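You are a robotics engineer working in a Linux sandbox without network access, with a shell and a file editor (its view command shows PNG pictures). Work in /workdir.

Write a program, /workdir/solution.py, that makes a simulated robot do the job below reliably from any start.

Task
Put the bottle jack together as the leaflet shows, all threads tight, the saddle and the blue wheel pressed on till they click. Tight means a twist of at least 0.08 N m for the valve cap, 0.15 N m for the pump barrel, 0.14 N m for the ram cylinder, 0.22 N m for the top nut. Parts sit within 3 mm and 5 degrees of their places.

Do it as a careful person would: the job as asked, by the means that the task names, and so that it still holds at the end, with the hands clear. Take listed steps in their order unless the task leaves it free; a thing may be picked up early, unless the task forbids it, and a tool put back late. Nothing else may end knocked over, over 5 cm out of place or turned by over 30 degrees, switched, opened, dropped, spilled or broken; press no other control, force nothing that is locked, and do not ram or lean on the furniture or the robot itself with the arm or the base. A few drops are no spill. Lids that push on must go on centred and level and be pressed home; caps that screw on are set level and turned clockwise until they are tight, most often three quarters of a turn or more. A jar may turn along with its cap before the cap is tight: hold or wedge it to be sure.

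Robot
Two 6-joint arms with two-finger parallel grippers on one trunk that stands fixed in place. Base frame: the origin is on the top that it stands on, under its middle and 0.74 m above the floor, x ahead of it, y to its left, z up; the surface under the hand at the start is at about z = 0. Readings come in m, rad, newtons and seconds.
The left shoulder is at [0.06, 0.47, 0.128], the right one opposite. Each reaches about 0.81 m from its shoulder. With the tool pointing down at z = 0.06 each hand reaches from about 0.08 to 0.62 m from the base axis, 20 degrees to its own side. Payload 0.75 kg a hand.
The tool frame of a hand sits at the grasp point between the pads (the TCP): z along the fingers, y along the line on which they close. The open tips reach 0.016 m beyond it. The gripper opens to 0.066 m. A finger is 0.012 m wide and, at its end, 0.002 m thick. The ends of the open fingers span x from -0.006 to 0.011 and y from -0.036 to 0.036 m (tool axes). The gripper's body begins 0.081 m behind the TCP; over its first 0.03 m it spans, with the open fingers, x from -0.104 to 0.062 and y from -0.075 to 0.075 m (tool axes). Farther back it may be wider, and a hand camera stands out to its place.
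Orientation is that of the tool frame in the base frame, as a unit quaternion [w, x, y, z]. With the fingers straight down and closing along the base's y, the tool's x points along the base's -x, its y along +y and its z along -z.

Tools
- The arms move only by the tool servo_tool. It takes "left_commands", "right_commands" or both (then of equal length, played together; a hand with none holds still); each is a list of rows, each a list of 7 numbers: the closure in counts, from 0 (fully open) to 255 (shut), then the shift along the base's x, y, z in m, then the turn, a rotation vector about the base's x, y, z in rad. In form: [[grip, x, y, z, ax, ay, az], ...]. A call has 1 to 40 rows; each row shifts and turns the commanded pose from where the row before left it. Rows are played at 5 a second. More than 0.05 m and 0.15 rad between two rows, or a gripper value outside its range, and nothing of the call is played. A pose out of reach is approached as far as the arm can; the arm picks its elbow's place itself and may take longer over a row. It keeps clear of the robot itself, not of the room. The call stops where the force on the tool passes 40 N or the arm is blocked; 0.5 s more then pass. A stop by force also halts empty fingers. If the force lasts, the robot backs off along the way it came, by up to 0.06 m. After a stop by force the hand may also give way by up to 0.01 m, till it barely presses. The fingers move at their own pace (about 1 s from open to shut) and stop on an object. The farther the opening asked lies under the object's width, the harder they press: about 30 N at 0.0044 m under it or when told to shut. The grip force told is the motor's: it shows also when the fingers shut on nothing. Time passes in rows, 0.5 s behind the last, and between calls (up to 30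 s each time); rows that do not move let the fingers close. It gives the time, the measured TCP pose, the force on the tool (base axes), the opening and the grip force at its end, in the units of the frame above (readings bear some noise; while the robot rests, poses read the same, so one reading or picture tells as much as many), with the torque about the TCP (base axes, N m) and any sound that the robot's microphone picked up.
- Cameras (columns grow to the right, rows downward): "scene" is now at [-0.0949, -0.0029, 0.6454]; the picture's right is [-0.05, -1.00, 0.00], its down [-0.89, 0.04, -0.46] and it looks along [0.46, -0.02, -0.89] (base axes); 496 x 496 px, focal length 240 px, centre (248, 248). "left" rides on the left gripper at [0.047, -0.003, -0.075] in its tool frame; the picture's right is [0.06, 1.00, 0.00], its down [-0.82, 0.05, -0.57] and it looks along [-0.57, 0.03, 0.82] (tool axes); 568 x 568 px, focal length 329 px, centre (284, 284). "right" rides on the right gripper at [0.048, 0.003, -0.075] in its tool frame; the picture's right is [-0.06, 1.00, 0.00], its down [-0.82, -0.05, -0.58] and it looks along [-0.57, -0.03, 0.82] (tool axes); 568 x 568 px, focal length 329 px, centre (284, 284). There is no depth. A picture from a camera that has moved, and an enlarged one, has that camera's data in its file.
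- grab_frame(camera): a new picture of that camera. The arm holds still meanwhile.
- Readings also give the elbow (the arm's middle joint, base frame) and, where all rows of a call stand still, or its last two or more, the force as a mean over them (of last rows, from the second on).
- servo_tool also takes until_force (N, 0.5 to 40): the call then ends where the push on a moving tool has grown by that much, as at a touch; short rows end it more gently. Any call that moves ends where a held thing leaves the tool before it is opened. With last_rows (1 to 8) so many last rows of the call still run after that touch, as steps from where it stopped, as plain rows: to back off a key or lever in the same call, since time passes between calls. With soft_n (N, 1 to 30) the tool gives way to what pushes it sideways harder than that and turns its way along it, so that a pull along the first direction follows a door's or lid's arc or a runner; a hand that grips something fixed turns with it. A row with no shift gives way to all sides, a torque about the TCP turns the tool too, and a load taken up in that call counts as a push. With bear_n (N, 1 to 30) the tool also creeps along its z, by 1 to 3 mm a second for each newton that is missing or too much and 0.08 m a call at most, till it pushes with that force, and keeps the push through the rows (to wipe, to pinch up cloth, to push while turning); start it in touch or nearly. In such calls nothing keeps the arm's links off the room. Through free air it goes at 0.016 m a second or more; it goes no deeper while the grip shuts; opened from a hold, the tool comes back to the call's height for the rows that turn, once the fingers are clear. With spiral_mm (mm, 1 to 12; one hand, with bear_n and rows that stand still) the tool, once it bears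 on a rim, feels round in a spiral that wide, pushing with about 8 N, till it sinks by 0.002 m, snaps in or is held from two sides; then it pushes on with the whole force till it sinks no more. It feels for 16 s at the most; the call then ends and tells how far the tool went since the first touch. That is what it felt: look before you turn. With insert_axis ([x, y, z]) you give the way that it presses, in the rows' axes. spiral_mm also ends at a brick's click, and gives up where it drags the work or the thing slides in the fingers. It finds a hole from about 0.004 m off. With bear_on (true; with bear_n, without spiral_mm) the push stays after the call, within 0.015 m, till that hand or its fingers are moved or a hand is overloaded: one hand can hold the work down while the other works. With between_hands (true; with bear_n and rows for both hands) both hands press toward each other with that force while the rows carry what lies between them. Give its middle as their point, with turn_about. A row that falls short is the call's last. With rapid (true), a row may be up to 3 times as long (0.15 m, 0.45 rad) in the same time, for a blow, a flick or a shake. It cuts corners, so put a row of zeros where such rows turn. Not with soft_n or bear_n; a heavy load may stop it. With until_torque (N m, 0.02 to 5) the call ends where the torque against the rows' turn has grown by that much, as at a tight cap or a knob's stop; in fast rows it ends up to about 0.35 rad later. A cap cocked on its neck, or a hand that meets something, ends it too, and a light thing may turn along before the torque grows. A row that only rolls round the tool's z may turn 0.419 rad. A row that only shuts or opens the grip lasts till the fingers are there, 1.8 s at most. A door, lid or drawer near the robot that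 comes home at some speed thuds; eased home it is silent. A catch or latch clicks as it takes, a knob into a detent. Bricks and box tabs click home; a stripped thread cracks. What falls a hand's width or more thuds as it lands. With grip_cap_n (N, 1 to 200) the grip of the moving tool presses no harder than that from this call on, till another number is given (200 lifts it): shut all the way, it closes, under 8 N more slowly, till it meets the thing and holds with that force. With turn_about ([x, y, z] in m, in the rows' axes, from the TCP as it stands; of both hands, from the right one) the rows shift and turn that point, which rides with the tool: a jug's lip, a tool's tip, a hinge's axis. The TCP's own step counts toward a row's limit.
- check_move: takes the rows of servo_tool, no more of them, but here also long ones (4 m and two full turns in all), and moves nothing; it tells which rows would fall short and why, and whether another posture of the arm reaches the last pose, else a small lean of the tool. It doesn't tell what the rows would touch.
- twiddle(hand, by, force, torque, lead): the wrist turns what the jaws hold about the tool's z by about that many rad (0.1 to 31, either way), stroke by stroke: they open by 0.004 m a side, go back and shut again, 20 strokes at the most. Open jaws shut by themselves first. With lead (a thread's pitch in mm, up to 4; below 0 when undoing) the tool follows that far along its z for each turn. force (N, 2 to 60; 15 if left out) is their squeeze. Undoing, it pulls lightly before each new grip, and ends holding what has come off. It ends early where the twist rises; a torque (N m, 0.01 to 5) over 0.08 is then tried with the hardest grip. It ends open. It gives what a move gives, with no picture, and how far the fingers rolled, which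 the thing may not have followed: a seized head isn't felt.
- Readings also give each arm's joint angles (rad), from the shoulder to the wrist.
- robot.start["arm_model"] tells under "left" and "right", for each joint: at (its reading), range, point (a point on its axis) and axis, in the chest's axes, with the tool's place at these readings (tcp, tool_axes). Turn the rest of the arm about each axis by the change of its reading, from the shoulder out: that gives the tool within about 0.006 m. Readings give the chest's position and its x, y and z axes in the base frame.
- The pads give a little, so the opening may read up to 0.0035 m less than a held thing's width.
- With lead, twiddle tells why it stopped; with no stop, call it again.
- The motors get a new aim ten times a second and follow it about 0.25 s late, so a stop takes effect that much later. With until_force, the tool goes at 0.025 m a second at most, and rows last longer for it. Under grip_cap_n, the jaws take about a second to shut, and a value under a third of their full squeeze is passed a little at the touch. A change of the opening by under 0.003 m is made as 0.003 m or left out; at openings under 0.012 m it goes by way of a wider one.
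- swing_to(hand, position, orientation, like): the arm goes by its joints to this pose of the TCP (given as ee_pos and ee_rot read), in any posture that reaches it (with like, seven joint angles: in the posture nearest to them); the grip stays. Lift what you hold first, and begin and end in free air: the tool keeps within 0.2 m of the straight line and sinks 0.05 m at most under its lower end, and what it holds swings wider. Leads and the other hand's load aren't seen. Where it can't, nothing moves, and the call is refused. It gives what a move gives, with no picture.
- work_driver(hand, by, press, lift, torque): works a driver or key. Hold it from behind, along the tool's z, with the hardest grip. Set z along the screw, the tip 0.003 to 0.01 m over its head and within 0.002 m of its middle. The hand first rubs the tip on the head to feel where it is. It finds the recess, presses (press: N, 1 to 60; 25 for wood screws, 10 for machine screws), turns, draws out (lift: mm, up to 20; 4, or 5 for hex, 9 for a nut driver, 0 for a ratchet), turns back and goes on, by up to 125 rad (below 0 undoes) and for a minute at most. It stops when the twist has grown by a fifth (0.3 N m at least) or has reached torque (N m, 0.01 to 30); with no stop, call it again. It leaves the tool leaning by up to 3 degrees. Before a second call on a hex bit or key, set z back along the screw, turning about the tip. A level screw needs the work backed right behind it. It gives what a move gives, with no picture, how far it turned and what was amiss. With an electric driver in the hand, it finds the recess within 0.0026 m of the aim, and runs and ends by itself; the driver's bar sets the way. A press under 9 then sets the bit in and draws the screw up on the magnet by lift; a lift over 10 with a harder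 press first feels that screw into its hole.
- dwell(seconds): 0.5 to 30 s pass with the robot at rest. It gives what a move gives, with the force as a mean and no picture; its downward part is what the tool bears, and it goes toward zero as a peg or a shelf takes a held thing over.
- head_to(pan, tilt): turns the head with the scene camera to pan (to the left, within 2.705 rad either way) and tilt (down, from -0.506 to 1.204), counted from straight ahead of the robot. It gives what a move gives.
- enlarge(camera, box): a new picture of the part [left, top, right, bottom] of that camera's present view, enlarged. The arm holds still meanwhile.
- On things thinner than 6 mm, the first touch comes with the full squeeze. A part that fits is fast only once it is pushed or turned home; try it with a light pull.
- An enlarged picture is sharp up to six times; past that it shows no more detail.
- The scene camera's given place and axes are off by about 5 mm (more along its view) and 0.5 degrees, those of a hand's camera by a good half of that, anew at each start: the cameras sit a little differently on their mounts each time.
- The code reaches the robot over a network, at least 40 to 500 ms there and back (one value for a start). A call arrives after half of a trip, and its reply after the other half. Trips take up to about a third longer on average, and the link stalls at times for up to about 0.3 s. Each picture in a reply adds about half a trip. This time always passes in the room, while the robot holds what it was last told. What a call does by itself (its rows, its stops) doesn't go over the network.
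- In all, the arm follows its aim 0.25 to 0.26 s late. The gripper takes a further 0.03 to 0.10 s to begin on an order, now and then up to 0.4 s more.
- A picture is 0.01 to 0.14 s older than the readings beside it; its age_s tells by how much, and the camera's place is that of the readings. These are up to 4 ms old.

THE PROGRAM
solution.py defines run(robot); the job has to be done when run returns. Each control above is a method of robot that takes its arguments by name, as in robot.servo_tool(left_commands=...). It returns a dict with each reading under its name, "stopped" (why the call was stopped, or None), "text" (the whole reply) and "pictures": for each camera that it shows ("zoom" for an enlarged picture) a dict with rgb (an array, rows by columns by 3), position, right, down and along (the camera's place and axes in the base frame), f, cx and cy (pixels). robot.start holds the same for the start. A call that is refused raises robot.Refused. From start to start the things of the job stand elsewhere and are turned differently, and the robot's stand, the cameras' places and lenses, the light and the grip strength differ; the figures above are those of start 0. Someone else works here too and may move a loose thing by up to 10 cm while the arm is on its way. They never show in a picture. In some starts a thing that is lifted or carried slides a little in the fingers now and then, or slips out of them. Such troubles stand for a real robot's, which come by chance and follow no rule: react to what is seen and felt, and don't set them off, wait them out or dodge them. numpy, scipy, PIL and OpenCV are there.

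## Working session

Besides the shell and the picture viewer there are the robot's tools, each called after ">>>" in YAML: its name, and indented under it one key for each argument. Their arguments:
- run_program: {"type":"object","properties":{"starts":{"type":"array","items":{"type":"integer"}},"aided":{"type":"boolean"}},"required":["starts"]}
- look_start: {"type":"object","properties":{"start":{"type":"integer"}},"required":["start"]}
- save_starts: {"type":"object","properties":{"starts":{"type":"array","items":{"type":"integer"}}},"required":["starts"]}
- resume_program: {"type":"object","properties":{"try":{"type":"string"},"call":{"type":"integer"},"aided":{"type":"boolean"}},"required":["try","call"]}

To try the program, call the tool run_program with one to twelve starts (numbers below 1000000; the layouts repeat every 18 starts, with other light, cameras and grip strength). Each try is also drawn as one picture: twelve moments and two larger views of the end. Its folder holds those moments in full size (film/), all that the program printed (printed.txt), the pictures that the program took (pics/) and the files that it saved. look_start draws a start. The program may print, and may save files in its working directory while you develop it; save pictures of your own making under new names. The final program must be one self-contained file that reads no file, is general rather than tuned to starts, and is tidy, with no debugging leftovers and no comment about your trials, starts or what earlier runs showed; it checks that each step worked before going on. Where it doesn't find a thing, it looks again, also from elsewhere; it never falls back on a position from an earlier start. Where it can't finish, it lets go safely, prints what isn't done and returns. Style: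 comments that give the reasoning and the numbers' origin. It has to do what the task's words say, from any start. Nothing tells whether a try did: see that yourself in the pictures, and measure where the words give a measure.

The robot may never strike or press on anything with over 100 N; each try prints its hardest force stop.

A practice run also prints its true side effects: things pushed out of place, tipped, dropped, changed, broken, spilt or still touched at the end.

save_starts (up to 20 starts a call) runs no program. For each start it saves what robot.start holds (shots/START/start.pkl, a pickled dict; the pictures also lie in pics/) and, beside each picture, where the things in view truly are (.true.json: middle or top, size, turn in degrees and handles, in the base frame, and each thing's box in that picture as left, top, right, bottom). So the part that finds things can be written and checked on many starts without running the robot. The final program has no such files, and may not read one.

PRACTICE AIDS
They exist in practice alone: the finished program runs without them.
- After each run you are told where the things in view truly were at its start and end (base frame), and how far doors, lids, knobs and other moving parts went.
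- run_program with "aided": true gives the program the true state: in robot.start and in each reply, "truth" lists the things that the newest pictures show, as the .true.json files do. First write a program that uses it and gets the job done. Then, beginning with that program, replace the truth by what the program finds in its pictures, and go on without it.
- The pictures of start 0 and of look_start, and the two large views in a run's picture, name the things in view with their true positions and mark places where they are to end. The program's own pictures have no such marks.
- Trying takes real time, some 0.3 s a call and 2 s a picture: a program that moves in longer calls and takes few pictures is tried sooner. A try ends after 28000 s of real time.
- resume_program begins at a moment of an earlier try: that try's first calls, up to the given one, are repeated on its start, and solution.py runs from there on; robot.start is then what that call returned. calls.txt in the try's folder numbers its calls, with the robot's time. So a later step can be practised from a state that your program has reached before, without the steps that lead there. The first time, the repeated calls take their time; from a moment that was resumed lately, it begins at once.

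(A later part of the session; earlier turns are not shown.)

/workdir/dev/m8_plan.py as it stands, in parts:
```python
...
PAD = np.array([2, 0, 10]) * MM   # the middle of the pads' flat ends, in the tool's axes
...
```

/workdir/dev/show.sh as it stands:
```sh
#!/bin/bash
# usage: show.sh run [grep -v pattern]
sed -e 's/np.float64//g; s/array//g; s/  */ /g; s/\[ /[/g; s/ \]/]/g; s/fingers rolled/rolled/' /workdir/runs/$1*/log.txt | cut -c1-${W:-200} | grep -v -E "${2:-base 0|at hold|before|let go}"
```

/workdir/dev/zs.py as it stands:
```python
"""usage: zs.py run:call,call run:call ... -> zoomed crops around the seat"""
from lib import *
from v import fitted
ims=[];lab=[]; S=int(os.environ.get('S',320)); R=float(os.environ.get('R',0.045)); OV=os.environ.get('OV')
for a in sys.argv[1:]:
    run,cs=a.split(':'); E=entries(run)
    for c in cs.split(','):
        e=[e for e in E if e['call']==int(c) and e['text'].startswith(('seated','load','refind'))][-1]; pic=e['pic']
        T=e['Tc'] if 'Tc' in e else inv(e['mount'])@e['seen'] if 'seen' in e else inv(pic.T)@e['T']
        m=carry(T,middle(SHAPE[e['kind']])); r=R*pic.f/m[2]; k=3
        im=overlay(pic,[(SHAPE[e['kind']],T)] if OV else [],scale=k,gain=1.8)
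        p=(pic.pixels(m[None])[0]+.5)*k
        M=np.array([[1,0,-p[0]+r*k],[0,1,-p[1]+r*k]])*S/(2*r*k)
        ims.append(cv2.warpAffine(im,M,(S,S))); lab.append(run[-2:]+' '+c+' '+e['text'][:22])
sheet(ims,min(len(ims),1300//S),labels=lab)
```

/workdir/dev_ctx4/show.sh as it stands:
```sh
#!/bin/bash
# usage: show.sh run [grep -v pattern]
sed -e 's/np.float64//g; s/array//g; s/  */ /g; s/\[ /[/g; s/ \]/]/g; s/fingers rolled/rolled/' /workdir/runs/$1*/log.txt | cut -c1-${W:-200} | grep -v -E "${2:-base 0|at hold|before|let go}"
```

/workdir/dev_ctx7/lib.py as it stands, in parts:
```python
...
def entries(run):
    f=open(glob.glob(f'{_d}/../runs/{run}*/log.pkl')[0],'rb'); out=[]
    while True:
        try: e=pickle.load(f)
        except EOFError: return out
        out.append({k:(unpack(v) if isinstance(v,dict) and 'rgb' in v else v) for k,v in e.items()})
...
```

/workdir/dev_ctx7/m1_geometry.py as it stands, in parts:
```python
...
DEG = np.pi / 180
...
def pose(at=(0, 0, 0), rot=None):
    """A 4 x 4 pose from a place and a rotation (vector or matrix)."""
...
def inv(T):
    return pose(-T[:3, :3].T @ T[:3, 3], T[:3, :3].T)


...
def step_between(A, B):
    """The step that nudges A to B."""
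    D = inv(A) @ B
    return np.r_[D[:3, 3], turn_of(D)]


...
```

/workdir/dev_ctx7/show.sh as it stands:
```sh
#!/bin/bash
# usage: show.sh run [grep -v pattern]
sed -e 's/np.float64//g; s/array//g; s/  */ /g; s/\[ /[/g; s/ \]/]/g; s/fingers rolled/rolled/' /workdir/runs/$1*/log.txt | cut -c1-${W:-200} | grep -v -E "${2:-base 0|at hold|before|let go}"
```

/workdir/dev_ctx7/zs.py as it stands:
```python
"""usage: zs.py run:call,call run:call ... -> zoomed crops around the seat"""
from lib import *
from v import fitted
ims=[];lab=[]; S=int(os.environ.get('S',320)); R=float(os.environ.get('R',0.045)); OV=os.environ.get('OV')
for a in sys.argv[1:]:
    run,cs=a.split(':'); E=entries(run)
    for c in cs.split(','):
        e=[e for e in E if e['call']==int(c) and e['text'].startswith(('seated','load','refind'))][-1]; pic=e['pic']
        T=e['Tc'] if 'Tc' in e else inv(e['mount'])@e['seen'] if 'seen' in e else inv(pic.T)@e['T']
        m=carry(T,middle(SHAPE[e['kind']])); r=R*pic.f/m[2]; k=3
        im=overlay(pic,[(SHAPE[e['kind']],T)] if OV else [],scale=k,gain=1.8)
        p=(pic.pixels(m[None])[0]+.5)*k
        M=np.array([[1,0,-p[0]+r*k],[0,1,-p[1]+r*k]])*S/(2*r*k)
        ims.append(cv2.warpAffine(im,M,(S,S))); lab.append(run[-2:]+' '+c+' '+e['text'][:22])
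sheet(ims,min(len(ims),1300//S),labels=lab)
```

```bash
cd /workdir/dev; export OMP_NUM_THREADS=1; for r in 042_start53 043_start54 043_start58 043_start60 043_start62 043_start63; do echo == $r; W=135 ./show.sh $r "at hold|before|gripped|base |refind" | awk '/plan spring/{p=1} /saved 14 /{if(p)exit} p' | awk '/plan/{print; next} /advance|trim/{last=$0; next} {if(last)print last; last=""; print}' | grep -v -E "let go|saved|stock|refresh" | head -24; done
```

```text
== 042_start53
[1550] plan spring 0.263 right tilts [15, 15] to [347.46 7.67 56.] cam [0.93 -0.25] hold (14.5, -0.2617993877991494, 0)
[1568] load spring 21.500 ((0.66), ([-0.49, 0.29, 0.24, 0.01, -0.02, -0.])) ((0.77), ([-0.72, 0.35, 1.04, 0.01, -2.69, -0.01]))
[1573] advance left 17.7 side [0.21 -0.79 0.] tilt [0.01 -0.15 0.05] F [-0.7 -0.2 2.] w 21.5 
[1575] load spring 21.500 ((0.74), ([-0.02, -0.02, 0.01, 0.03, 0.03, -0.01])) ((0.75), ([-0.06, -0.01, 0.07, 0.22, 0.16, -0.05]))
[1582] advance left 2.3 side [-0.09 -0.5 0.] tilt [0.19 -0.04 0.05] F [1.2 2.3 1.9] w 21.5 
[1583] bear left 0.7 side [0.21 0.05 0.] tilt [0.31 -0.38 0.04] F [-0.09 -0.19 6.13] w 21.5 
[1584] bear left 0.7 side [0.21 0.05 0.] tilt [0.31 -0.38 0.04] F [-0.5 -1.46 5.72] w 21.5 
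[1591] seated spring 0.702 [-0.05 0.16 1.17 0.44 -0.15 7.96]
[1591] plan plunger 0.816 left tilts [15, 15] to [346.96 6.58 40.5] cam [0.97 -0.] hold (40, 0.2617993877991494, 0)
[1609] load plunger 23.300 ((0.6), ([0.26, -0.35, 0.25, 0.01, -0.01, -0.])) ((0.82), ([1.17, -1.28, -0.77, 0.05, -2.53, -0.04]))
[1611] advance left 46.0 side [0.11 0.66 0.] tilt [-0.02 0.01 -0.05] F [5.3 -7.6 0.1] w 23.3 
[1613] load plunger 23.300 ((0.78), ([0.04, -0.08, 0.09, 0. , 0. , -0.])) ((0.77), ([-0.37, 0.01, 1.71, 0.02, 2.12, 0.01]))
[1623] advance left 17.1 side [1.57 3. 0.] tilt [0.15 -0.24 -0.34] F [2.1 -0.7 1.8] w 23.3 
[1624] bear left 1.6 side [1.31 2.73 0.] tilt [0.32 -0.08 -0.27] F [1.74 -1.44 2.53] w 23.3 
[1625] bear left 0.8 side [1.55 2.56 0.] tilt [0.24 0. -0.29] F [1.22 -0.7 5.92] w 23.3 
[1626] bear left 0.7 side [1.55 2.56 0.] tilt [0.24 0. -0.29] F [0.59 0.55 5.67] w 23.3 
[1633] seated plunger 0.724 [-0.09 0. 0.68 0.01 -0.25 -2.62]
[1633] plan lever 0.597 right tilts [15, 15] to [346.23 51.85 93.] cam [-0.97 -0.] hold (52, -1.3089969389957472, 0)
[1637] other way 0.716
[1645] travel right True 1 42
[1648] load lever 15.500 ((0.78), ([-0.07, 0.38, -0.04, -0.02, -0.2 , 0.18])) ((0.78), ([-1.01, 0.33, 0.57, 0.03, -0.38, 0.15]))
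[1650] advance left 27.7 side [-0.34 -1.23 0.] tilt [0.04 0.05 -0.06] F [6.9 8.5 -0.4] w 15.5 
[1652] load lever 15.500 ((0.77), ([0.06, 0. , 0.02, -0.01, -0.11, -0.01])) ((0.77), ([-0.74, -0.05, 0.76, -0.05, -0.6 , -0.09]))
[1663] advance left 14.5 side [0.15 0.18 0.] tilt [-0.01 0.07 -0.16] F [-3.5 -3.3 -1.8] w 15.5 
== 043_start54
[1637] plan spring 0.889 right tilts [0, 0] to [136.36 79.47 56.] cam [1. -0.] hold (14.5, 0.0, 0)
[1658] load spring 21.200 ((0.71), ([-0.38, -0.01, 0. , -0.03, -0.12, 0.])) ((0.79), ([-0.56, -0.07, 0.17, 0.03, -1.45, -0.]))
[1659] advance left 16.8 side [1.71 -3.83 0.] tilt [1.16 -0.68 0.01] F [1.5 13.9 -0.2] w 21.2 
[1661] load spring 21.200 ((0.7), ([-0.01, 0.01, -0.12, 0.03, -0.1 , 0.])) ((0.67), ([0.16, 0.01, -0.19, 0.15, -0.84, 0.]))
[1666] trim left 9.2 side [1.96 2.29 0.] tilt [-0.65 0.17 -0.06] F [1.1 1.6 1.7] w 21.2 
[1667] bear left 5.8 side [1.59 3.19 0.] tilt [-0.87 0.24 0.04] F [0.38 2.28 4.02] w 21.2 stops so far: 2, the hardest at 46 N
[1668] bear left 5.6 side [1.4 3.24 0.] tilt [-0.98 0.27 0.03] F [0.2 1.65 4.59] w 21.2 stops so far: 2, the hardest at 46 N
[1669] circle left 5.4 side [1.32 3.34 0.] tilt [-1.2 0.35 0.03] F [0.4 4.9 12.] w 21.2 stops so far: 2, the hardest at 46 N
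[1670] bear left 5.4 side [1.23 3.14 0.] tilt [-1.2 0.35 0.03] F [-0.01 -1.19 4.39] w 21.2 stops so far: 2, the hardest at 46 N
[1671] circle left 5.4 side [2.41 4.04 0.] tilt [-1.2 0.34 0.03] F [1.4 7.3 11.2] w 21.2 stops so far: 2, the hardest at 46 N
[1672] bear left 5.2 side [2.19 3.04 0.] tilt [-0.98 0.27 -0.08] F [0.43 0.16 4.96] w 21.2 stops so far: 2, the hardest at 46 N
[1673] circle left 5.3 side [3.83 4.65 0.] tilt [-1.42 0.42 0.14] F [1.9 7.8 11.1] w 21.2 stops so far: 2, the hardest at 46 N
[1674] bear left 5.1 side [3.25 2.74 0.] tilt [-1.02 0.16 0.03] F [0.3 0.36 4.93] w 21.2 stops so far: 2, the hardest at 46 N
[1675] circle left 5.2 side [4.23 4.55 0.] tilt [-1.42 0.42 0.02] F [2.8 9. 9.6] w 21.2 stops so far: 2, the hardest at 46 N
[1676] bear left 5.1 side [3.6 3.4 0.] tilt [-1.09 0.31 0.14] F [1.25 4.5 5.73] w 21.2 stops so far: 2, the hardest at 46 N
[1676] TROUBLE the spring does not go in
[1696] load spring 21.200 ((0.68), ([-0.03, 0.05, 0.04, -0.04, -0.05, -0.])) ((0.72), ([0.03, -0.01, -0.31, 0.37, -2.19, 0.01]))
[1699] advance left 13.2 side [0.26 0.26 0.] tilt [0.16 -0.04 0.18] F [1.5 9.7 1.6] w 21.2 
[1701] load spring 21.200 ((0.64), ([-0.19, -0. , -0.11, 0. , -0.15, 0.])) ((0.72), ([0.45, -0.03, -0.13, 0.43, -4.08, 0.01]))
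[1706] trim left 10.1 side [-0.75 0.24 0.] tilt [-0.05 0.27 -0.18] F [-0.2 -5.2 -3.3] w 21.2 
[1707] bear left 3.8 side [0.23 1.2 0.] tilt [-0.41 0.27 0.13] F [0.67 3.52 2.35] w 21.2 stops so far: 2, the hardest at 46 N
[1708] bear left 3.7 side [0.3 1.14 0.] tilt [-0.56 0.2 0.24] F [0.61 3.78 4.87] w 21.2 stops so far: 2, the hardest at 46 N
[1709] circle left -0.2 side [0.21 0.89 -0.] tilt [-0.67 0.24 0.25] F [0.6 5.8 7.9] w 21.2 stops so far: 2, the hardest at 46 N
[1710] bear left -0.2 side [0.21 0.89 -0.] tilt [-0.67 0.24 0.25] F [0.22 2.03 3.3] w 21.2 stops so far: 2, the hardest at 46 N
== 043_start58
[1678] plan spring 0.455 right tilts [15, 15] to [354.33 3.84 56.] cam [0.93 -0.25] hold (14.5, -0.2617993877991494, 0)
[1702] load spring 21.100 ((0.54), ([0.06, -0.05, 0.08, 0.01, -0.01, -0.])) ((0.67), ([-1.51, -0.2 , 0.43, -0.19, -2.63, 0.05]))
[1707] advance left 14.4 side [0.07 -0.29 0.] tilt [-0.06 -0.11 0.18] F [2.7 4.1 1.8] w 21.1 
[1709] load spring 21.100 ((0.63), ([-0.03, -0.08, 0.04, 0.01, 0. , -0.])) ((0.63), ([-0.11, -0.1 , 0.23, 0.09, 0.09, -0.01]))
[1715] trim left 6.9 side [0.19 -0.7 0.] tilt [0.02 0.07 0.02] F [-2.5 -3.2 0.5] w 21.1 
[1716] bear left 3.2 side [0.56 1.08 0.] tilt [0.26 -0.19 0.1] F [0.14 0.35 5.38] w 21.1 
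[1717] bear left 2.7 side [0.35 0.21 0.] tilt [0.25 -0.03 -0.06] F [0.1 0.39 3.01] w 21.1 
[1718] circle left 0.1 side [0.53 0.46 0.] tilt [0.19 -0.11 0.12] F [0.9 1.7 11.] w 21.1 
[1719] bear left 0.2 side [0.43 0.36 0.] tilt [0.19 -0.11 0.12] F [-0.84 -1.04 3.78] w 21.1 
[1726] seated spring [0.76 -0.49] [0.76 -0.49]
== 043_start60
[2271] plan spring 0.004 right tilts [0, 0] to [175. 0. 0.] cam [-0.97 0.23] hold (14.5, 0.0, 0)
[2286] load spring 21.600 ((0.66), ([0.12, 0.56, 0.65, 0. , -0.14, 0.])) ((0.73), ([0.36, 0.81, 0.72, -0.07, -3.65, 0.01]))
[2290] put left -0.9 side [0.01 0.91 0.] tilt [-0.07 -0.43 0.04] F [0.32 1.35 3.06] w 21.6 stops so far: 1, the hardest at 40 N
[2295] plan spring 0.292 left tilts [15, 15] to [308.65 208.38 56.] cam [-0.93 0.25] hold (14.5, 0.2617993877991494, 0)
[2313] load spring 21.200 ((0.84), ([-0.05, -0.62, 0.15, 0.02, -0.26, 0.01])) ((0.83), ([-0.04, -0.66, 0.44, 0.04, -1.24, 0.02]))
[2318] advance left 16.7 side [-0.5 -0.63 0.] tilt [-0.03 0.41 0.47] F [0.6 -1. 1.6] w 21.2 
[2320] load spring 21.200 ((0.83), ([-0.03, -0.07, 0.2 , -0.03, -0.21, -0.01])) ((0.81), ([-0.11, -0.09, 0.45, -0.17, -0.68, -0.05]))
[2326] trim left 6.9 side [0.69 0.77 0.] tilt [0.08 -0.15 -0.03] F [0.1 0. 0.8] w 21.2 
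[2327] bear left 4.3 side [1.5 0.73 0.] tilt [0.21 -0.17 0.08] F [0.37 0.31 2.73] w 21.2 stops so far: 1, the hardest at 40 N
[2328] bear left 4.0 side [1.13 0.88 0.] tilt [0.15 -0.06 0.] F [0.38 0.55 3.05] w 21.2 stops so far: 1, the hardest at 40 N
[2329] circle left -0.3 side [0.92 1.14 0.] tilt [-0.05 -0.19 0.06] F [0.7 1.3 6.2] w 21.2 stops so far: 1, the hardest at 40 N
[2330] bear left -0.3 side [0.92 1.14 0.] tilt [-0.05 -0.19 0.06] F [0.52 0.78 4.72] w 21.2 stops so far: 1, the hardest at 40 N
[2337] seated spring [0.74 -0.87] [0.74 -0.87]
== 043_start62
[1984] plan spring 1.480 left tilts [45, 45] to [287.23 156.42 56.] cam [0.5 0.5] hold (14.5, -0.7853981633974483, 0)
[1998] load spring 21.500 ((0.38), ([-0.24, -0.11, -0.09, -0. , 0.02, 0.])) ((0.77), ([0.15, 0.83, 1.51, -0.06, 2.23, 0.07]))
[2004] advance left 17.8 side [-0.32 -0.53 0.] tilt [-0.15 -0. -0.07] F [0.9 0.8 2.2] w 21.5 
[2006] load spring 21.500 ((0.69), ([0.04, 0.01, -0.04, 0.01, -0.01, -0.01])) ((0.67), ([0.13, 0.04, -0.26, 0.13, -0.17, -0.14]))
[2014] trim left 6.6 side [0.04 -0.59 0.] tilt [0.01 0.1 0.2] F [-0.35 0.52 0.54] w 21.5 
[2015] bear left 2.1 side [0.62 -1.1 0.] tilt [-0.32 0.18 0.08] F [0.22 0.18 1.59] w 21.5 
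[2016] bear left 0.1 side [1.08 -1.75 0.] tilt [-0.49 0.27 0.03] F [0.7 0.16 3.66] w 21.5 
[2017] bear left 0.1 side [1.04 -1.76 0.] tilt [-0.47 0.17 0.02] F [0.34 -0.07 4.45] w 21.5 
[2024] seated spring [0.7 -0.21] [0.7 -0.21]
== 043_start63
[1564] plan spring 0.262 right tilts [15, 15] to [270.5 -8.46 56.] cam [-0.93 0.25] hold (14.5, 0.2617993877991494, 0)
[1580] load spring 21.400 ((0.62), ([-0.52, -0.24, -0.04, -0.01, -0.1 , -0.])) ((0.66), ([0.34, -0.27, -0.95, 0.04, -3. , 0.01]))
[1582] advance left 14.8 side [-1. -2.23 0.] tilt [0.21 0.09 0.22] F [3.1 5.3 0.2] w 21.4 
[1584] load spring 21.400 ((0.59), ([-0.02, -0.01, 0.23, -0.01, -0.02, -0.])) ((0.68), ([-0.21, -0.12, 0.82, -0.05, 2.73, -0.01]))
[1590] trim left 7.3 side [-0.05 0.23 0.] tilt [-0.05 0.07 0.04] F [-1.1 -2.6 0.6] w 21.4 
[1591] bear left 5.1 side [1.99 3.12 0.] tilt [-1.09 0.25 -0.08] F [0.23 -0.01 2.42] w 21.4 
[1592] bear left 5.1 side [1.93 3.04 0.] tilt [-1.04 0.36 -0.08] F [0.68 0.9 4.65] w 21.4 
[1593] circle left 5.1 side [1.62 2.89 0.] tilt [-0.93 0.32 -0.17] F [-0.3 -1.2 9.] w 21.4 
[1594] bear left 5.1 side [1.63 3.04 0.] tilt [-1.03 0.36 -0.19] F [-0.39 -0.42 4.4] w 21.4 
[1595] circle left 5.0 side [2.53 3.13 0.] tilt [-1.04 0.36 -0.08] F [2.2 1.3 11.] w 21.4 
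[1596] bear left 5.0 side [2.31 2.79 0.] tilt [-0.94 0.32 -0.07] F [0.56 0.54 4.81] w 21.4 
[1597] circle left 5.1 side [3.44 3.37 0.] tilt [-1.15 0.4 -0.09] F [3.1 3.4 11.1] w 21.4 
[1598] bear left 5.2 side [3.22 3.03 0.] tilt [-1.06 0.37 0.07] F [1.27 1.77 5.] w 21.4 
[1599] circle left 4.9 side [5.02 3.85 0.] tilt [-1.43 0.39 0.13] F [3.5 3.7 10.] w 21.4 
[1600] bear left 5.2 side [4.21 2.72 0.] tilt [-1.06 0.37 0.07] F [1.87 2.81 4.73] w 21.4 
[1600] TROUBLE the spring does not go in
[1620] load spring 21.400 ((0.64), ([-0.19, -0.04, -0.01, 0.03, -0.05, 0.01])) ((0.72), ([-0.39, 0.04, 0.04, -0.1 , -3.63, -0.02]))
[1623] advance left 17.5 side [0.17 -0.2 0.] tilt [-0.16 0.02 -0.26] F [-2.3 -2.9 0.8] w 21.4 
[1625] load spring 21.400 ((0.71), ([0.07, 0.06, -0.01, -0. , -0.02, -0.])) ((0.7), ([0.14, 0.07, -0.1 , -0.01, -0.14, -0.]))
[1627] advance left 7.8 side [0.03 -0.15 0.] tilt [-0.48 0.04 -0.06] F [-0.8 1. 2.1] w 21.4 
[1628] bear left 4.1 side [0.54 0.74 0.] tilt [-0.73 0.4 0.04] F [0.41 0.13 4.78] w 21.2 
[1629] bear left 3.9 side [0.54 0.64 0.] tilt [-0.73 0.4 0.04] F [-0.22 -1.19 4.23] w 21.2 
[1630] circle left -0.3 side [0.48 0.05 0.] tilt [-0.51 0.31 0.07] F [-0.8 -1.7 6.5] w 21.2 
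[1631] bear left -0.2 side [0.39 0.15 0.] tilt [-0.51 0.31 0.07] F [-0.97 -2.76 3.95] w 21.2 
```

```bash
cd /workdir/dev; export OMP_NUM_THREADS=1; for r in 043_start58 043_start54 043_start60 043_start62 043_start63; do echo == $r; W=135 ./show.sh $r "at hold|before|gripped|base |refind" | awk '/plan wheel/{p=1} /saved 12 /{if(p)exit} p' | awk '/plan/{print; next} /advance|trim|press \[/{last=$0; next} {if(last)print last; last=""; print}' | grep -v -E "let go|saved|stock|refresh" | sed 's/stops so far.*//' | head -40; done
```

```text
== 043_start58
[1443] plan wheel 0.363 right tilts [15, 15] to [298.34 11.75 22.3] cam [0.25 -0.93] hold (11.5, -0.2617993877991494, 0)
[1460] load wheel 23.800 ((0.47), ([0.06, -0.09, 0.18, 0. , 0.01, -0.])) ((0.57), ([0.83, -0.11, 1.31, -0.05, -14.75, 0.01]))
[1466] advance left 22.2 side [0.05 -0.03 0.] tilt [-0.12 -0.01 0.15] F [-2.6 -6.7 -0.4] w 23.8 
[1468] load wheel 23.800 ((0.6), ([-0.02, -0.22, -0.18, 0. , 0.02, -0.])) ((0.66), ([0.28, -0.25, -0.78, -0.06, 0.77, -0.]))
[1477] advance left 12.9 side [-2.38 1.12 0.] tilt [-0.13 -0.08 -0.39] F [-7.9 -7.7 9.1] w 23.8 
[1478] bear left 12.9 side [-2.43 1.07 0.] tilt [-0.04 0.05 -0.4] F [-9.05 -10.32 6.46] w 23.8 
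[1479] spiral left 10.9 side [-5.21 -1.5 0.] tilt [-0.77 -0.6 4.97] F [-1.02 1.04 10.08] w 23.8 the right tool went since the first tou
[1480] bear left 10.9 side [-3.59 -3.69 0.] tilt [-0.53 -0.67 4.74] F [-0.44 4.07 6.59] w 23.8 
[1480] TROUBLE the wheel does not go in
[1500] load wheel 23.800 ((0.39), ([-0.57, -0.03, -0.36, -0.02, -0.03, -0.])) ((0.63), ([0.66, 0.33, -1.96, -0.3 , -12.12, -0.04]))
[1502] advance left 31.2 side [-8.51 4.88 0.] tilt [0.07 0.48 -1.46] F [-1.6 5.7 8.7] w 23.8 
[1504] load wheel 23.800 ((0.61), ([0.06, 0.03, -0.02, -0.01, 0.04, -0.])) ((0.6), ([-0.26, -0.08, 0.38, -0.23, 1.25, -0.05]))
[1514] advance left 27.2 side [7.62 -0.88 0.] tilt [-0.92 -0.83 1.08] F [0.8 5.4 29.5] w 23.8 
[1515] bear left 32.3 side [3.69 -7.43 0.] tilt [1.58 1.35 2.63] F [-3.76 0.13 12.86] w 23.8 
[1516] spiral left 32.8 side [4.28 -8.3 0.] tilt [1.76 1.39 3.1] F [-0.8 -0.12 10.53] w 23.8 the right tool went since the first touch:
[1517] bear left 33.9 side [3.75 -9.2 0.] tilt [2.27 1.69 3.59] F [-1.93 -4.43 7.26] w 23.8 
[1517] TROUBLE the wheel does not go in
[1531] load wheel 23.800 ((0.55), ([-0.07, 0.08, 0.08, -0.02, -0.01, -0.])) ((0.56), ([-0.44, -0.01, 0.9 , -0.23, 0.27, -0.05]))
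[1534] put left 3.4 side [-0.89 -0.14 0.] tilt [-0.29 -0.05 -0.08] F [4.52 5.15 4.46] w 23.8 
[1543] plan wheel 0.326 right tilts [15, 15] to [320.59 8.75 22.3] cam [0.25 -0.93] hold (11.5, -0.2617993877991494, 0)
[1560] load wheel 23.800 ((0.55), ([0.14, -0.13, 0.16, -0. , 0.02, 0.])) ((0.55), ([0.59, -0.25, 0.93, 0.06, -9.45, -0.01]))
[1564] advance left 23.2 side [-0.65 -0.1 0.] tilt [-0.03 0.08 -0.02] F [0.5 1.1 2.6] w 23.8 
[1566] load wheel 23.800 ((0.53), ([-0.15, 0.03, 0.07, 0.01, 0.01, -0.])) ((0.57), ([-0.33, 0.03, 0.46, 0.06, 0.1 , -0.02]))
[1575] advance left 6.9 side [-0.48 -0.85 0.] tilt [0.21 0.07 -0.11] F [-0.8 0.9 2.3] w 23.8 
[1576] bear left 2.0 side [-0.18 0.25 0.] tilt [-0.12 -0.11 -0.28] F [-0.11 0.89 6.83] w 23.8 
[1577] bear left 2.2 side [-0.17 -0.09 0.] tilt [-0.01 -0.09 -0.29] F [0.07 0.61 7.49] w 23.8 
[1578] press 12 left 0.0 side [0. 0.] rot 0 F [-1.13 -0.98 12.55] w 23.8 
[1579] press 19 left 0.0 side [0. 0.] rot 0 F [-4.07 -6.12 19.42] w 23.8 
[1584] reach over wheel 0.168 right [-0.25 0.93]
[1606] press [-0.59 0.83 1.41] [-4.9 -8.7 17.3]
[1613] seated wheel [0.8 -0.22] [0.8 -0.22]
== 043_start54
[1501] plan wheel 0.101 right tilts [0, 0] to [350. -25. 0.] cam [-0.06 1.] hold (11.5, 0.0, 0)
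[1516] load wheel 23.600 ((0.43), ([-0.16, -0.01, -0.04, -0.01, -0.02, 0.])) ((0.59), ([0.19, -0. , 0.3 , -0.21, -12.32, -0.03]))
[1520] put left 2.4 side [0.77 0.59 0.] tilt [-0.02 -0.01 0.2] F [6.52 10.14 4.41] w 23.6 
[1524] plan wheel 0.360 left tilts [15, 15] to [162.82 100.24 22.3] cam [0.25 -0.93] hold (11.5, -0.2617993877991494, 0)
[1538] load wheel 23.600 ((0.62), ([0.6 , 0. , 0.49, 0.01, 0.02, -0.])) ((0.66), ([0.47, 0.05, 0.9 , 0.11, 0.29, -0.03]))
[1544] advance left 23.0 side [-1.11 -1.25 0.] tilt [0.23 -0.52 -0.05] F [-0.5 -0.8 3.4] w 23.6 
[1546] load wheel 23.600 ((0.22), ([-0.08, 0.14, -0.03, 0. , 0. , -0.])) ((0.58), ([2.13, -0.04, 2.43, 0.02, 3.12, -0.01]))
[1559] advance left 7.9 side [0.39 0.2 0.] tilt [-0.16 0.15 -0.21] F [0.7 0. 2.3] w 23.6 
[1560] bear left 0.9 side [1.22 -0.52 0.] tilt [-0.37 0.08 -0.14] F [0.27 1.75 5.59] w 23.6 
[1561] bear left 1.0 side [1.27 -0.5 0.] tilt [-0.47 0.17 -0.29] F [0.46 1.66 7.53] w 23.6 
[1562] press 12 left 0.0 side [0. 0.] rot 0 F [-0.45 6.24 13.9] w 23.6 heard: snap | 
[1569] seated wheel [0.76 1.69] [0.76 1.69]
== 043_start60
[2161] plan wheel 0.084 right tilts [0, 0] to [325. -50. 0.] cam [-0.88 0.47] hold (11.5, 0.0, 0)
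[2180] load wheel 23.600 ((0.29), ([-0.04, 0.02, 0.05, -0. , 0. , 0.])) ((0.64), ([0.06, 0.86, 1.18, -0.03, -12.34, 0.02]))
[2183] put left 1.1 side [0.7 1.04 0.] tilt [-0.21 -0.41 0.16] F [-2.43 -3.02 4.2] w 23.6 
[2188] plan wheel 0.375 left tilts [15, 15] to [342.21 197.68 22.3] cam [0.25 -0.93] hold (11.5, -0.2617993877991494, 0)
[2206] load wheel 23.800 ((0.59), ([0.15, -0.43, 0.38, 0.01, 0.01, 0.])) ((0.68), ([0.42, -0.41, 1.42, -0.22, -6.58, 0.06]))
[2211] advance left 23.3 side [-0.04 0.17 0.] tilt [-0. 0.02 -0.05] F [-0.7 0.6 1.1] w 23.8 
[2213] load wheel 23.800 ((0.67), ([-0.06, -0.04, -0. , -0. , 0. , 0.])) ((0.69), ([-0.14, -0.05, 0. , -0.05, 0.58, 0.01]))
[2223] advance left 10.6 side [-0.44 -0.44 0.] tilt [-0.26 0.12 0.15] F [-2.3 2.6 13.2] w 23.8 
[2224] bear left 10.6 side [-0.34 -0.44 0.] tilt [-0.26 0.12 0.15] F [-2.8 2.33 6.36] w 23.8 
[2225] spiral left -1.2 side [-1.95 0.83 0.] tilt [-0.93 0.46 0.05] F [-0.45 0.62 8.93] w 23.8 the left tool went since the first touch
[2226] bear left -1.4 side [-1.96 0.84 0.] tilt [-0.94 0.46 -0.18] F [-1.57 1.15 5.97] w 23.8 
[2233] seated wheel [0.68 0.67] [0.68 0.67]
== 043_start62
[1901] plan wheel 0.752 right tilts [30, 30] to [262.54 129.42 22.3] cam [0.22 -0.84] hold (11.5, -0.5235987755982988, 0)
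[1917] load wheel 23.800 ((0.69), ([0.33, -0.63, 0.32, 0.03, 0.05, -0.02])) ((0.72), ([0.27, -0.83, 0.48, 0.1 , 0.61, -0.07]))
[1922] advance left 22.6 side [1.82 -1. 0.] tilt [0.35 0.14 0.14] F [0.5 1.7 2.5] w 23.8 
[1924] load wheel 23.800 ((0.67), ([0.04, -0.24, -0.06, 0.01, 0.01, -0.01])) ((0.69), ([0.1 , -0.29, -0.31, 0.02, 0.66, -0.02]))
[1933] advance left 4.3 side [0.4 -1.23 0.] tilt [-0.09 0.2 0.22] F [-0.7 -0.6 1.4] w 23.8 
[1934] bear left 2.2 side [0.8 0.15 0.] tilt [-0.04 -0.06 0.15] F [-0.71 -1.9 6.06] w 23.8 
[1935] bear left 2.3 side [0.68 0.05 0.] tilt [0. -0.05 0.3] F [-1.67 -4.89 6.92] w 23.8 
[1936] press 12 left 0.0 side [0. 0.] rot 0 F [-2.47 -6.99 12.69] w 23.8 
[1937] press 19 left 0.0 side [0. 0.] rot 0 F [-3.54 -10.38 18.73] w 23.8 heard: snap
[1944] seated wheel [0.87 1.24] [0.87 1.24]
== 043_start63
[1436] plan wheel 0.330 right tilts [15, 15] to [244.62 -33.84 22.3] cam [0.25 -0.93] hold (11.5, -0.2617993877991494, 0)
[1456] load wheel 24.000 ((0.61), ([-0.82, -0.03, -0.12, 0.01, -0.02, -0.])) ((0.64), ([-1.33, -0.13, 0.59, 0.02, 0.45, -0.01]))
[1462] advance left 22.8 side [-0.76 0.32 0.] tilt [-0.09 -0.28 -0.11] F [1. 0.7 2.] w 24.0 
[1464] load wheel 24.000 ((0.57), ([-0.25, -0.06, 0.19, 0.02, 0.01, -0.])) ((0.67), ([-0.21, -0.1 , 1.25, 0.2 , -5.57, -0.04]))
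[1474] advance left 8.2 side [-0.34 0.99 0.] tilt [0.11 -0.21 0.11] F [0.4 1.3 0.9] w 24.0 
[1475] bear left 1.5 side [-0.14 1.63 0.] tilt [0.11 -0.78 0.09] F [-0.5 -0.77 6.36] w 24.0 
[1476] bear left 1.6 side [-0.24 1.46 0.] tilt [0.13 -0.62 0.09] F [-0.97 -1.95 6.86] w 24.0 
[1477] press 12 left 0.0 side [0. 0.] rot 0 F [-2.24 -5.66 12.81] w 24.0 heard: snap
[1484] seated wheel [0.73 1.39] [0.73 1.39]
```

```bash
cd /workdir/dev; export OMP_NUM_THREADS=1; S=215 R=0.024 OV=1 python3 zs.py 043_start58:1460,1500,1560 043_start54:1516,1538 043_start60:2180; cp /tmp/a.png /tmp/b.png; S=215 R=0.024 python3 zs.py 043_start58:1460,1500,1560 043_start54:1516,1538 043_start60:2180; python3 -c "
import cv2,numpy as np
cv2.imwrite('/tmp/a.png',np.vstack([cv2.imread('/tmp/b.png'),cv2.imread('/tmp/a.png')]))"; cat m3*.py
```

```text
# ---------------------------------------------------------------- pictures and edges

class Picture:
    """One picture. T is the camera's pose, with x to the right, y down and z along the view."""

    def __init__(self, shot):
        self.raw = shot["rgb"]  # DEV
        self.rgb = cv2.GaussianBlur(shot["rgb"].astype(np.float32), (0, 0), 0.7)
        self.f, self.centre = shot["f"], np.array([shot["cx"], shot["cy"]]) - 0.5
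        axes = Rotation.from_matrix(np.c_[shot["right"], shot["down"], shot["along"]])
        self.T = pose(shot["position"], axes.as_matrix())
        self.size = np.array(self.rgb.shape[1::-1])
        self.hues, self.level = None, 100   # the pixels' classes and the table's brightness, once worked out

    def pixels(self, points):
        """Where points, given in the camera's axes, are in the picture."""
        return points[..., :2] / np.maximum(points[..., 2:], 1e-3) * self.f + self.centre

    def rays(self, pixels):
        flat = (np.asarray(pixels, float) - self.centre) / self.f
        return unit(np.concatenate([flat, np.ones(flat.shape[:-1] + (1,))], axis=-1))

    def inside(self, pixels, margin=3):
        return np.all((pixels > margin) & (pixels < self.size - 1 - margin), axis=-1)

    def colours(self, pixels):
        pixels = pixels.astype(np.float32)
        return cv2.remap(self.rgb, pixels[..., 0], pixels[..., 1], cv2.INTER_LINEAR,
                         borderMode=cv2.BORDER_REPLICATE)


class Outline:
    """The edges of one body that the camera should see, given what hides it."""

    def __init__(self, pic, solids, T, others=()):
        points, tangents = map(np.vstack, zip(*(s.edges(inv(T)[:3, 3]) for s in solids)))
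        seen = carry(T, points)
        at = pic.pixels(seen)
        along = pic.pixels(seen + 0.1 * MM * tangents @ T[:3, :3].T) - at
        # An edge that points at the camera has no direction in the picture.
        keep = np.flatnonzero(pic.inside(at) & (seen[:, 2] > 0.02)
                              & (np.linalg.norm(along, axis=1) > 0.2 * 0.1 * MM * pic.f / seen[:, 2]))
        at, normal = at[keep], unit(along[keep])[:, ::-1] * [1, -1]
        depth = np.linalg.norm(seen[keep], axis=1)
        aside = normal * (0.25 * MM * pic.f / depth)[:, None]
        bodies = [(solids, T), *others]
        (far0, own0, stuff0, n0), (far1, own1, stuff1, n1) = (
            cast(bodies, pic.rays(at + s * aside)) for s in (-1, 1))
        free0, free1 = far0 > depth - 2.5 * MM, far1 > depth - 2.5 * MM
        # Beside the outline of a round wall, the body itself comes well before the edge.
        visible = ((own0 == 0) & (free1 | free0 & (own1 == 0))) | ((own1 == 0) & free0)
        with np.errstate(invalid="ignore"):
            gap = np.abs(far0 - far1) > 3 * MM
        unlike = stuff0 != stuff1
        crease = np.sum(n0 * n1, axis=1) < np.cos(25 * DEG)
        use = visible & (unlike | gap | crease)
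        self.index, self.points, self.normal = keep[use], points[keep[use]], normal[use]
        self.sides = np.c_[stuff0, stuff1][use]
        # Faces of one stuff differ by shading alone, which is less sure than a change of stuff.
        self.weight = np.where(unlike, 1.0, np.where(gap, 0.6, 0.35))[use]


def contrast(pic, outline, at, reach):
    """How much of an edge there is at each step across the outline, within reach pixels.
    Shadows change brightness but hardly the hue, so a change of hue counts more."""
    steps = np.arange(-reach - 1, reach + 2)
    across = at[:, None] + steps[:, None] * outline.normal[:, None]
    along = (outline.normal[:, ::-1] * [1, -1])[:, None]
    rgb = sum(pic.colours(across + k * along) for k in (-1.2, 0, 1.2)) / 3
    change = (rgb[:, 2:] - rgb[:, :-2]) / 2
    mean = cv2.blur(rgb, (7, 1))[:, 1:-1]
    level = np.linalg.norm(mean, axis=2) + 25
    bright = np.sum(change * unit(mean), axis=2)
    hue = change - bright[..., None] * unit(mean)
    strength = np.sqrt(bright ** 2 + 6 * np.sum(hue ** 2, axis=2)) / level
    # Where red paint meets anything else, the redness must change the right way.
    sign = (outline.sides[:, 1] == RED).astype(float) - (outline.sides[:, 0] == RED)
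    redder = 4 * (hue[..., 0] - hue[..., 1]) * sign[:, None] / level
    return np.where(sign[:, None] != 0, np.clip(np.minimum(strength, redder), 0, None), strength)


def nearest_edges(strength, spread):
    """For each row the offset of the best edge, favouring near ones, and how sure it is."""
    reach = strength.shape[1] // 2
    left, mid, right = strength[:, :-2], strength[:, 1:-1], strength[:, 2:]
    steps = np.arange(1 - reach, reach)
    sure = mid / (mid + 0.04)
    merit = np.where((mid > left) & (mid >= right), sure * np.exp(-0.5 * (steps / spread) ** 2), 0)
    k = np.arange(len(mid)), merit.argmax(axis=1)
    fine = 0.5 * (left[k] - right[k]) / np.minimum(left[k] - 2 * mid[k] + right[k], -1e-9)
    return steps[k[1]] + np.clip(fine, -0.5, 0.5), np.where(merit[k] > 0, sure[k], 0) ** 2


def fit(pic, solids, T, doubt, others=(), reach=6, prior=None, axes=np.eye(4)):
    """Fit a body's pose in the camera's axes to the edges in the picture. doubt holds the standard
    deviations of its prior pose along and about axes, a frame given in its own. Gives the pose, the
    share of the outline that lies on edges, and the 6 x 6 information that the picture gave."""
    prior = T if prior is None else prior
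    change = step_map(axes)
    stiff = change.T @ np.diag(1 / np.square(doubt)) @ change
    info, share = np.zeros((6, 6)), 0.0
    for n, spread in enumerate(np.geomspace(max(reach / 2, 1.5), 1.5, 6)):
        if n % 3 == 0:
            outline = Outline(pic, solids, T, others)
            if len(outline.points) < 12:
                return T, 0.0, info
        at = pic.pixels(carry(T, outline.points))
        offset, sure = nearest_edges(contrast(pic, outline, at, int(2 * spread) + 2), spread)
        goal = np.sum(at * outline.normal, axis=1) + offset
        for _ in range(3):
            seen = carry(T, outline.points)
            miss = goal - np.sum(pic.pixels(seen) * outline.normal, axis=1)
            lever = np.c_[outline.normal, -np.sum(outline.normal * seen[:, :2], axis=1) / seen[:, 2]]
            lever = (lever * pic.f / seen[:, 2:]) @ T[:3, :3]
            J = np.c_[lever, np.cross(outline.points, lever)]
            # Neighbouring points err alike, so each counts as if it were unsure by 1.3 pixels and 0.3 mm.
            unsure = 1.3 ** 2 + (0.3 * MM * pic.f / seen[:, 2]) ** 2
            w = outline.weight * sure / (1 + (miss / (0.55 * spread)) ** 2) ** 2 / unsure
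            info = (J.T * w) @ J
            T = nudged(T, np.linalg.solve(info + stiff, (J.T * w) @ miss + stiff @ step_between(T, prior)))
        share = np.sum(outline.weight * np.sqrt(sure) * (np.abs(miss) < 1.3)) / np.sum(outline.weight)
    return T, share, info


def mosaic(shots):
    """One picture from enlarged parts of the same view."""
    cx, cy = max(s["cx"] for s in shots), max(s["cy"] for s in shots)
    corners = [(round(cx - s["cx"]), round(cy - s["cy"])) for s in shots]
    h, w = shots[0]["rgb"].shape[:2]
    rgb = np.zeros((max(y for _, y in corners) + h, max(x for x, _ in corners) + w, 3), np.uint8)
    for (x, y), shot in zip(corners, shots):
        rgb[y:y + h, x:x + w] = shot["rgb"]
    return Picture({**shots[0], "rgb": rgb, "cx": cx, "cy": cy})
```

View /tmp/a.png

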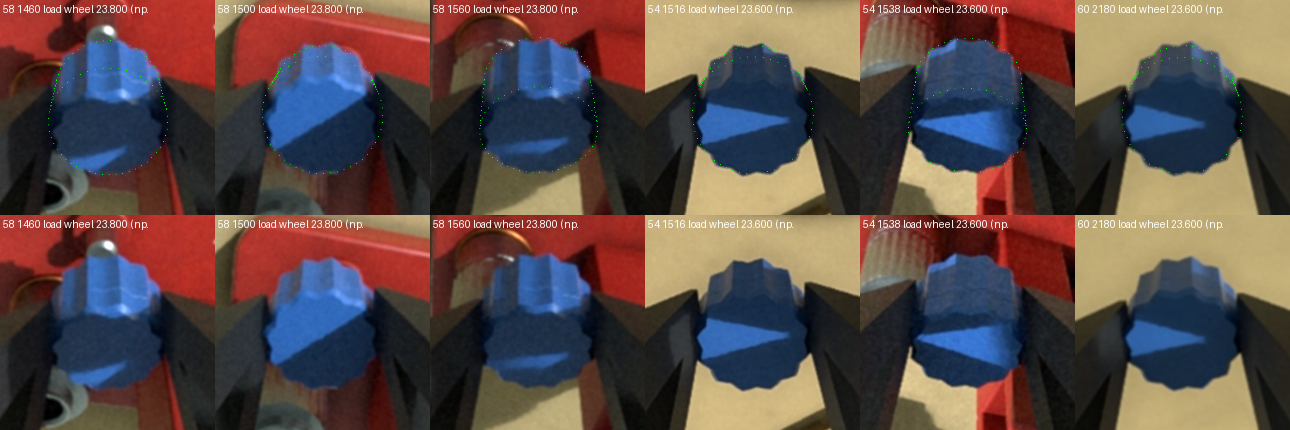

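```bash
cd /workdir/dev; export OMP_NUM_THREADS=1; cat > /tmp/t.py <<'E'
from lib import *
import glob,collections
D=collections.defaultdict(list)
for run in ['043_start%d'%k for k in (54,55,58,60,62,63,67,70)]+['042_start53']:
    for e in entries(run):
        if e['text'].startswith('load'):
            pads=inv(e['held'])@pose(PAD); s=step_between(pose(PAD),e['seen']@pads)*([1e3]*3+[1/DEG]*3)
            D[e['kind']].append((run[-2:],e['call'],s))
for k,v in D.items():
    S=np.array([s for *_,s in v])
    print(k,len(v),'rms',np.sqrt((S**2).mean(0)).round(1),' big:',' '.join('%s:%d(x%.0f z%.0f r%.0f)'%(r,c,s[0],s[2],s[4]) for r,c,s in v if abs(s[4])>4 or abs(s[2])>3.5 or abs(s[0])>3))
E
python3 - < /tmp/t.py
```

```text
valve 37 rms [0.5 0.5 0.8 0.1 0.3 0. ]  big: 
cap 40 rms [0.4 0.5 0.6 0.1 2.4 0. ]  big: 58:351(x-1 z2 r14) 53:194(x1 z3 r6)
washer 24 rms [0.5 0.4 0.8 0.  8.6 0. ]  big: 58:458(x1 z-1 r7) 67:460(x-0 z0 r-32) 67:544(x-1 z3 r-26)
barrel 29 rms [0.4 0.3 1.4 0.3 0.9 0.2]  big: 62:406(x-1 z4 r3)
seal 32 rms [1.3 0.6 0.9 0.2 2.7 0.1]  big: 58:811(x0 z-1 r11) 63:1241(x0 z2 r9)
cylinder 50 rms [0.7 0.4 1.3 0.2 0.4 0.1]  big: 55:1852(x1 z5 r0)
ram 20 rms [0.9 0.5 1.1 0.3 6.7 0.1]  big: 62:1637(x-3 z4 r-1) 63:1151(x-2 z0 r25) 53:1175(x-1 z0 r16)
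tank 24 rms [0.9 0.4 2.  0.2 1.1 0.1]  big: 55:2114(x-1 z4 r0) 55:2164(x-0 z0 r4) 55:2276(x2 z8 r2)
nut 13 rms [0.9 0.6 0.5 0.1 0.1 0.1]  big: 
wheel 19 rms [0.8 0.3 1.1 0.1 6.3 0. ]  big: 54:1516(x0 z0 r-12) 58:1460(x1 z1 r-15) 58:1500(x1 z-2 r-12) 60:2180(x0 z1 r-12) 60:2206(x0 z1 r-7) 63:1464(x-0 z1 r-6)
saddle 12 rms [0.4 0.4 0.4 0.1 2.2 0. ]  big: 53:1527(x1 z-1 r7)
spring 17 rms [0.5 0.3 0.5 0.1 1.6 0. ]  big: 
plunger 13 rms [0.4 0.4 0.3 0.3 0.7 0. ]  big: 
lever 13 rms [0.2 0.4 0.5 0.  1.2 0.1]  big: 
pin 15 rms [0.9 0.3 0.6 0.1 1.8 0.2]  big: 60:2492(x-2 z2 r-5)
handle 42 rms [0.5 0.5 0.9 0.1 0.7 0.4]  big: 54:1945(x0 z4 r-2)
```

```bash
cd /workdir/dev; export OMP_NUM_THREADS=1; S=215 R=0.03 OV=1 python3 zs.py 043_start58:351,458,811 043_start63:1241,1151 042_start53:194,1175,1527 043_start67:460,544 043_start55:2276 043_start60:2492; W=150 ./show.sh 043_start63 "at hold" | awk '/^\[115[01]\]/{p=1} p' | head -12;  W=150 ./show.sh 043_start58 "at hold" | awk '/^\[351\]/{p=1} p' | head -22
```

```text
[1151] load ram 21.200 ((0.3), ([-0.04, -0.02, -0.05, -0. , 0. , -0.])) ((0.56), ([-1.58, -0.21, 0.08, 0. , 24.66, 0.01]))
[1151] base 0.770 [0.31 2.12 0. 0.02 0.02 -0.05]
[1152] advance left 138.2 side [0.07 -14.67 0.] tilt [0.22 1.32 0.56] F [-1.3 -6.5 -6.6] w 21.2 
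[1153] advance left 121.7 side [-3.37 -12.07 0.] tilt [-0.05 -0.4 0.05] F [0. -3.7 -6.6] w 21.2 
[1155] load ram 21.200 ((0.61), ([-0.07, -0. , 0.14, -0.1 , -0.06, -0.01])) ((0.6), ([-0.21, -0.01, 0.41, -0.17, -0.04, -0.02]))
[1155] base 0.609 [0.23 0.61 -0.95 0.01 -0.18 0.08]
[1156] advance left 119.6 side [-3.61 -6.49 0.] tilt [-0.05 0.06 -0.18] F [-0.6 -2.3 -4.1] w 21.2 
[1157] advance left 115.8 side [-3.42 -5.05 0.] tilt [-0.07 -0.2 -0.13] F [0.1 -2.4 -4.2] w 21.2 
[1158] trim left 116.1 side [-2.22 -3.34 0.] tilt [0.21 0.04 -0.15] F [-1.8 -2.8 -0.3] w 21.2 
[1159] trim left 112.1 side [-0.31 0.56 0.] tilt [0.33 0.34 -0.28] F [0.4 1. -3.3] w 21.2 
[1160] trim left 110.3 side [-1.55 -1.43 0.] tilt [0.02 -0.15 -0.04] F [0. 1.1 -4.4] w 21.2 
[1161] trim left 116.0 side [-0.01 -3.54 0.] tilt [0. 0.21 0.09] F [-0.9 -0.6 -2.2] w 21.2 
[351] load cap 27.300 ((0.36), ([0.27, -0.01, 0.57, 0.01, -0. , 0.])) ((0.59), ([-1.07, -0.74, 1.88, 0.16, 13.74, -0.02]))
[351] base 0.660 [-0.05 0.41 0.23 -0.14 -0.11 0.]
[352] advance left 37.5 side [-0.34 -0.69 0.] tilt [0.09 0.42 0.01] F [3.5 -6.2 -0.7] w 27.3 
[353] advance left 36.1 side [1.69 0.39 0.] tilt [0.26 -0.4 -0.27] F [2. -1.4 0.9] w 27.3 
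[354] advance left 36.0 side [1.54 0.31 0.] tilt [0.27 -0.51 -0.16] F [-0.6 1.2 0.9] w 27.3 
[355] advance left 33.1 side [0.32 -0.03 0.] tilt [0.1 -0.06 0.21] F [-2.2 3.5 0.7] w 27.3 
[356] advance left 29.6 side [-0.61 0.32 0.] tilt [0.2 0.04 0.18] F [0.9 -1.2 2.1] w 27.3 
[358] load cap 27.300 ((0.61), ([0.04, -0.06, 0.09, 0.01, -0.02, -0.])) ((0.62), ([0.28, -0.07, -0.01, -0.01, -1.49, 0.01]))
[358] base 0.642 [0.41 -0.01 0.24 -0.08 -0.05 0.17]
[359] advance left 21.5 side [-0.35 0.2 0.] tilt [0.24 0.07 0.02] F [0.7 -0.3 1.5] w 27.3 
[360] advance left 17.2 side [-0.23 -0.04 0.] tilt [0.13 0.08 0.14] F [0.7 -0.4 2.3] w 27.3 
[361] advance left 15.1 side [0.47 -0.43 0.] tilt [0.29 -0.06 -0.35] F [-0.4 -0.8 1.8] w 27.3 
[362] advance left 12.2 side [0.83 -1.14 0.] tilt [0.29 0.05 -0.36] F [0. -0.2 2.1] w 27.3 
[363] advance left 10.8 side [0.6 0.77 0.] tilt [-0.13 0.06 -0.08] F [0.1 -1.8 2.] w 27.3 
[364] trim left 10.9 side [1.8 0.05 0.] tilt [0.15 -0.29 -0.47] F [0.6 -1.9 0.7] w 27.3 
[365] trim left 11.1 side [0.89 -0.19 0.] tilt [0.07 -0.29 -0.23] F [0.3 0.6 -0.2] w 27.3 
[366] trim left 10.6 side [0.13 -0.18 0.] tilt [0.25 0.06 0.22] F [1.6 -1.2 0.6] w 27.3 
[367] advance left 8.2 side [0.14 -0.28 0.] tilt [0.23 0.05 0.1] F [0.7 -1.4 2.1] w 27.3 
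[368] advance left 5.8 side [0.16 -0.17 0.] tilt [0.23 0.05 0.09] F [1.1 -0.8 2.3] w 27.3 
[369] bear left 2.8 side [0.16 -0.5 0.] tilt [0.36 -0.09 0.28] F [-1.35 0.77 8.47] w 27.3 
[370] bear left 2.9 side [0.16 -0.5 0.] tilt [0.36 -0.09 0.29] F [-0.7 0.84 4.92] w 27.3 
[370] strokes -1.571 3.120
```

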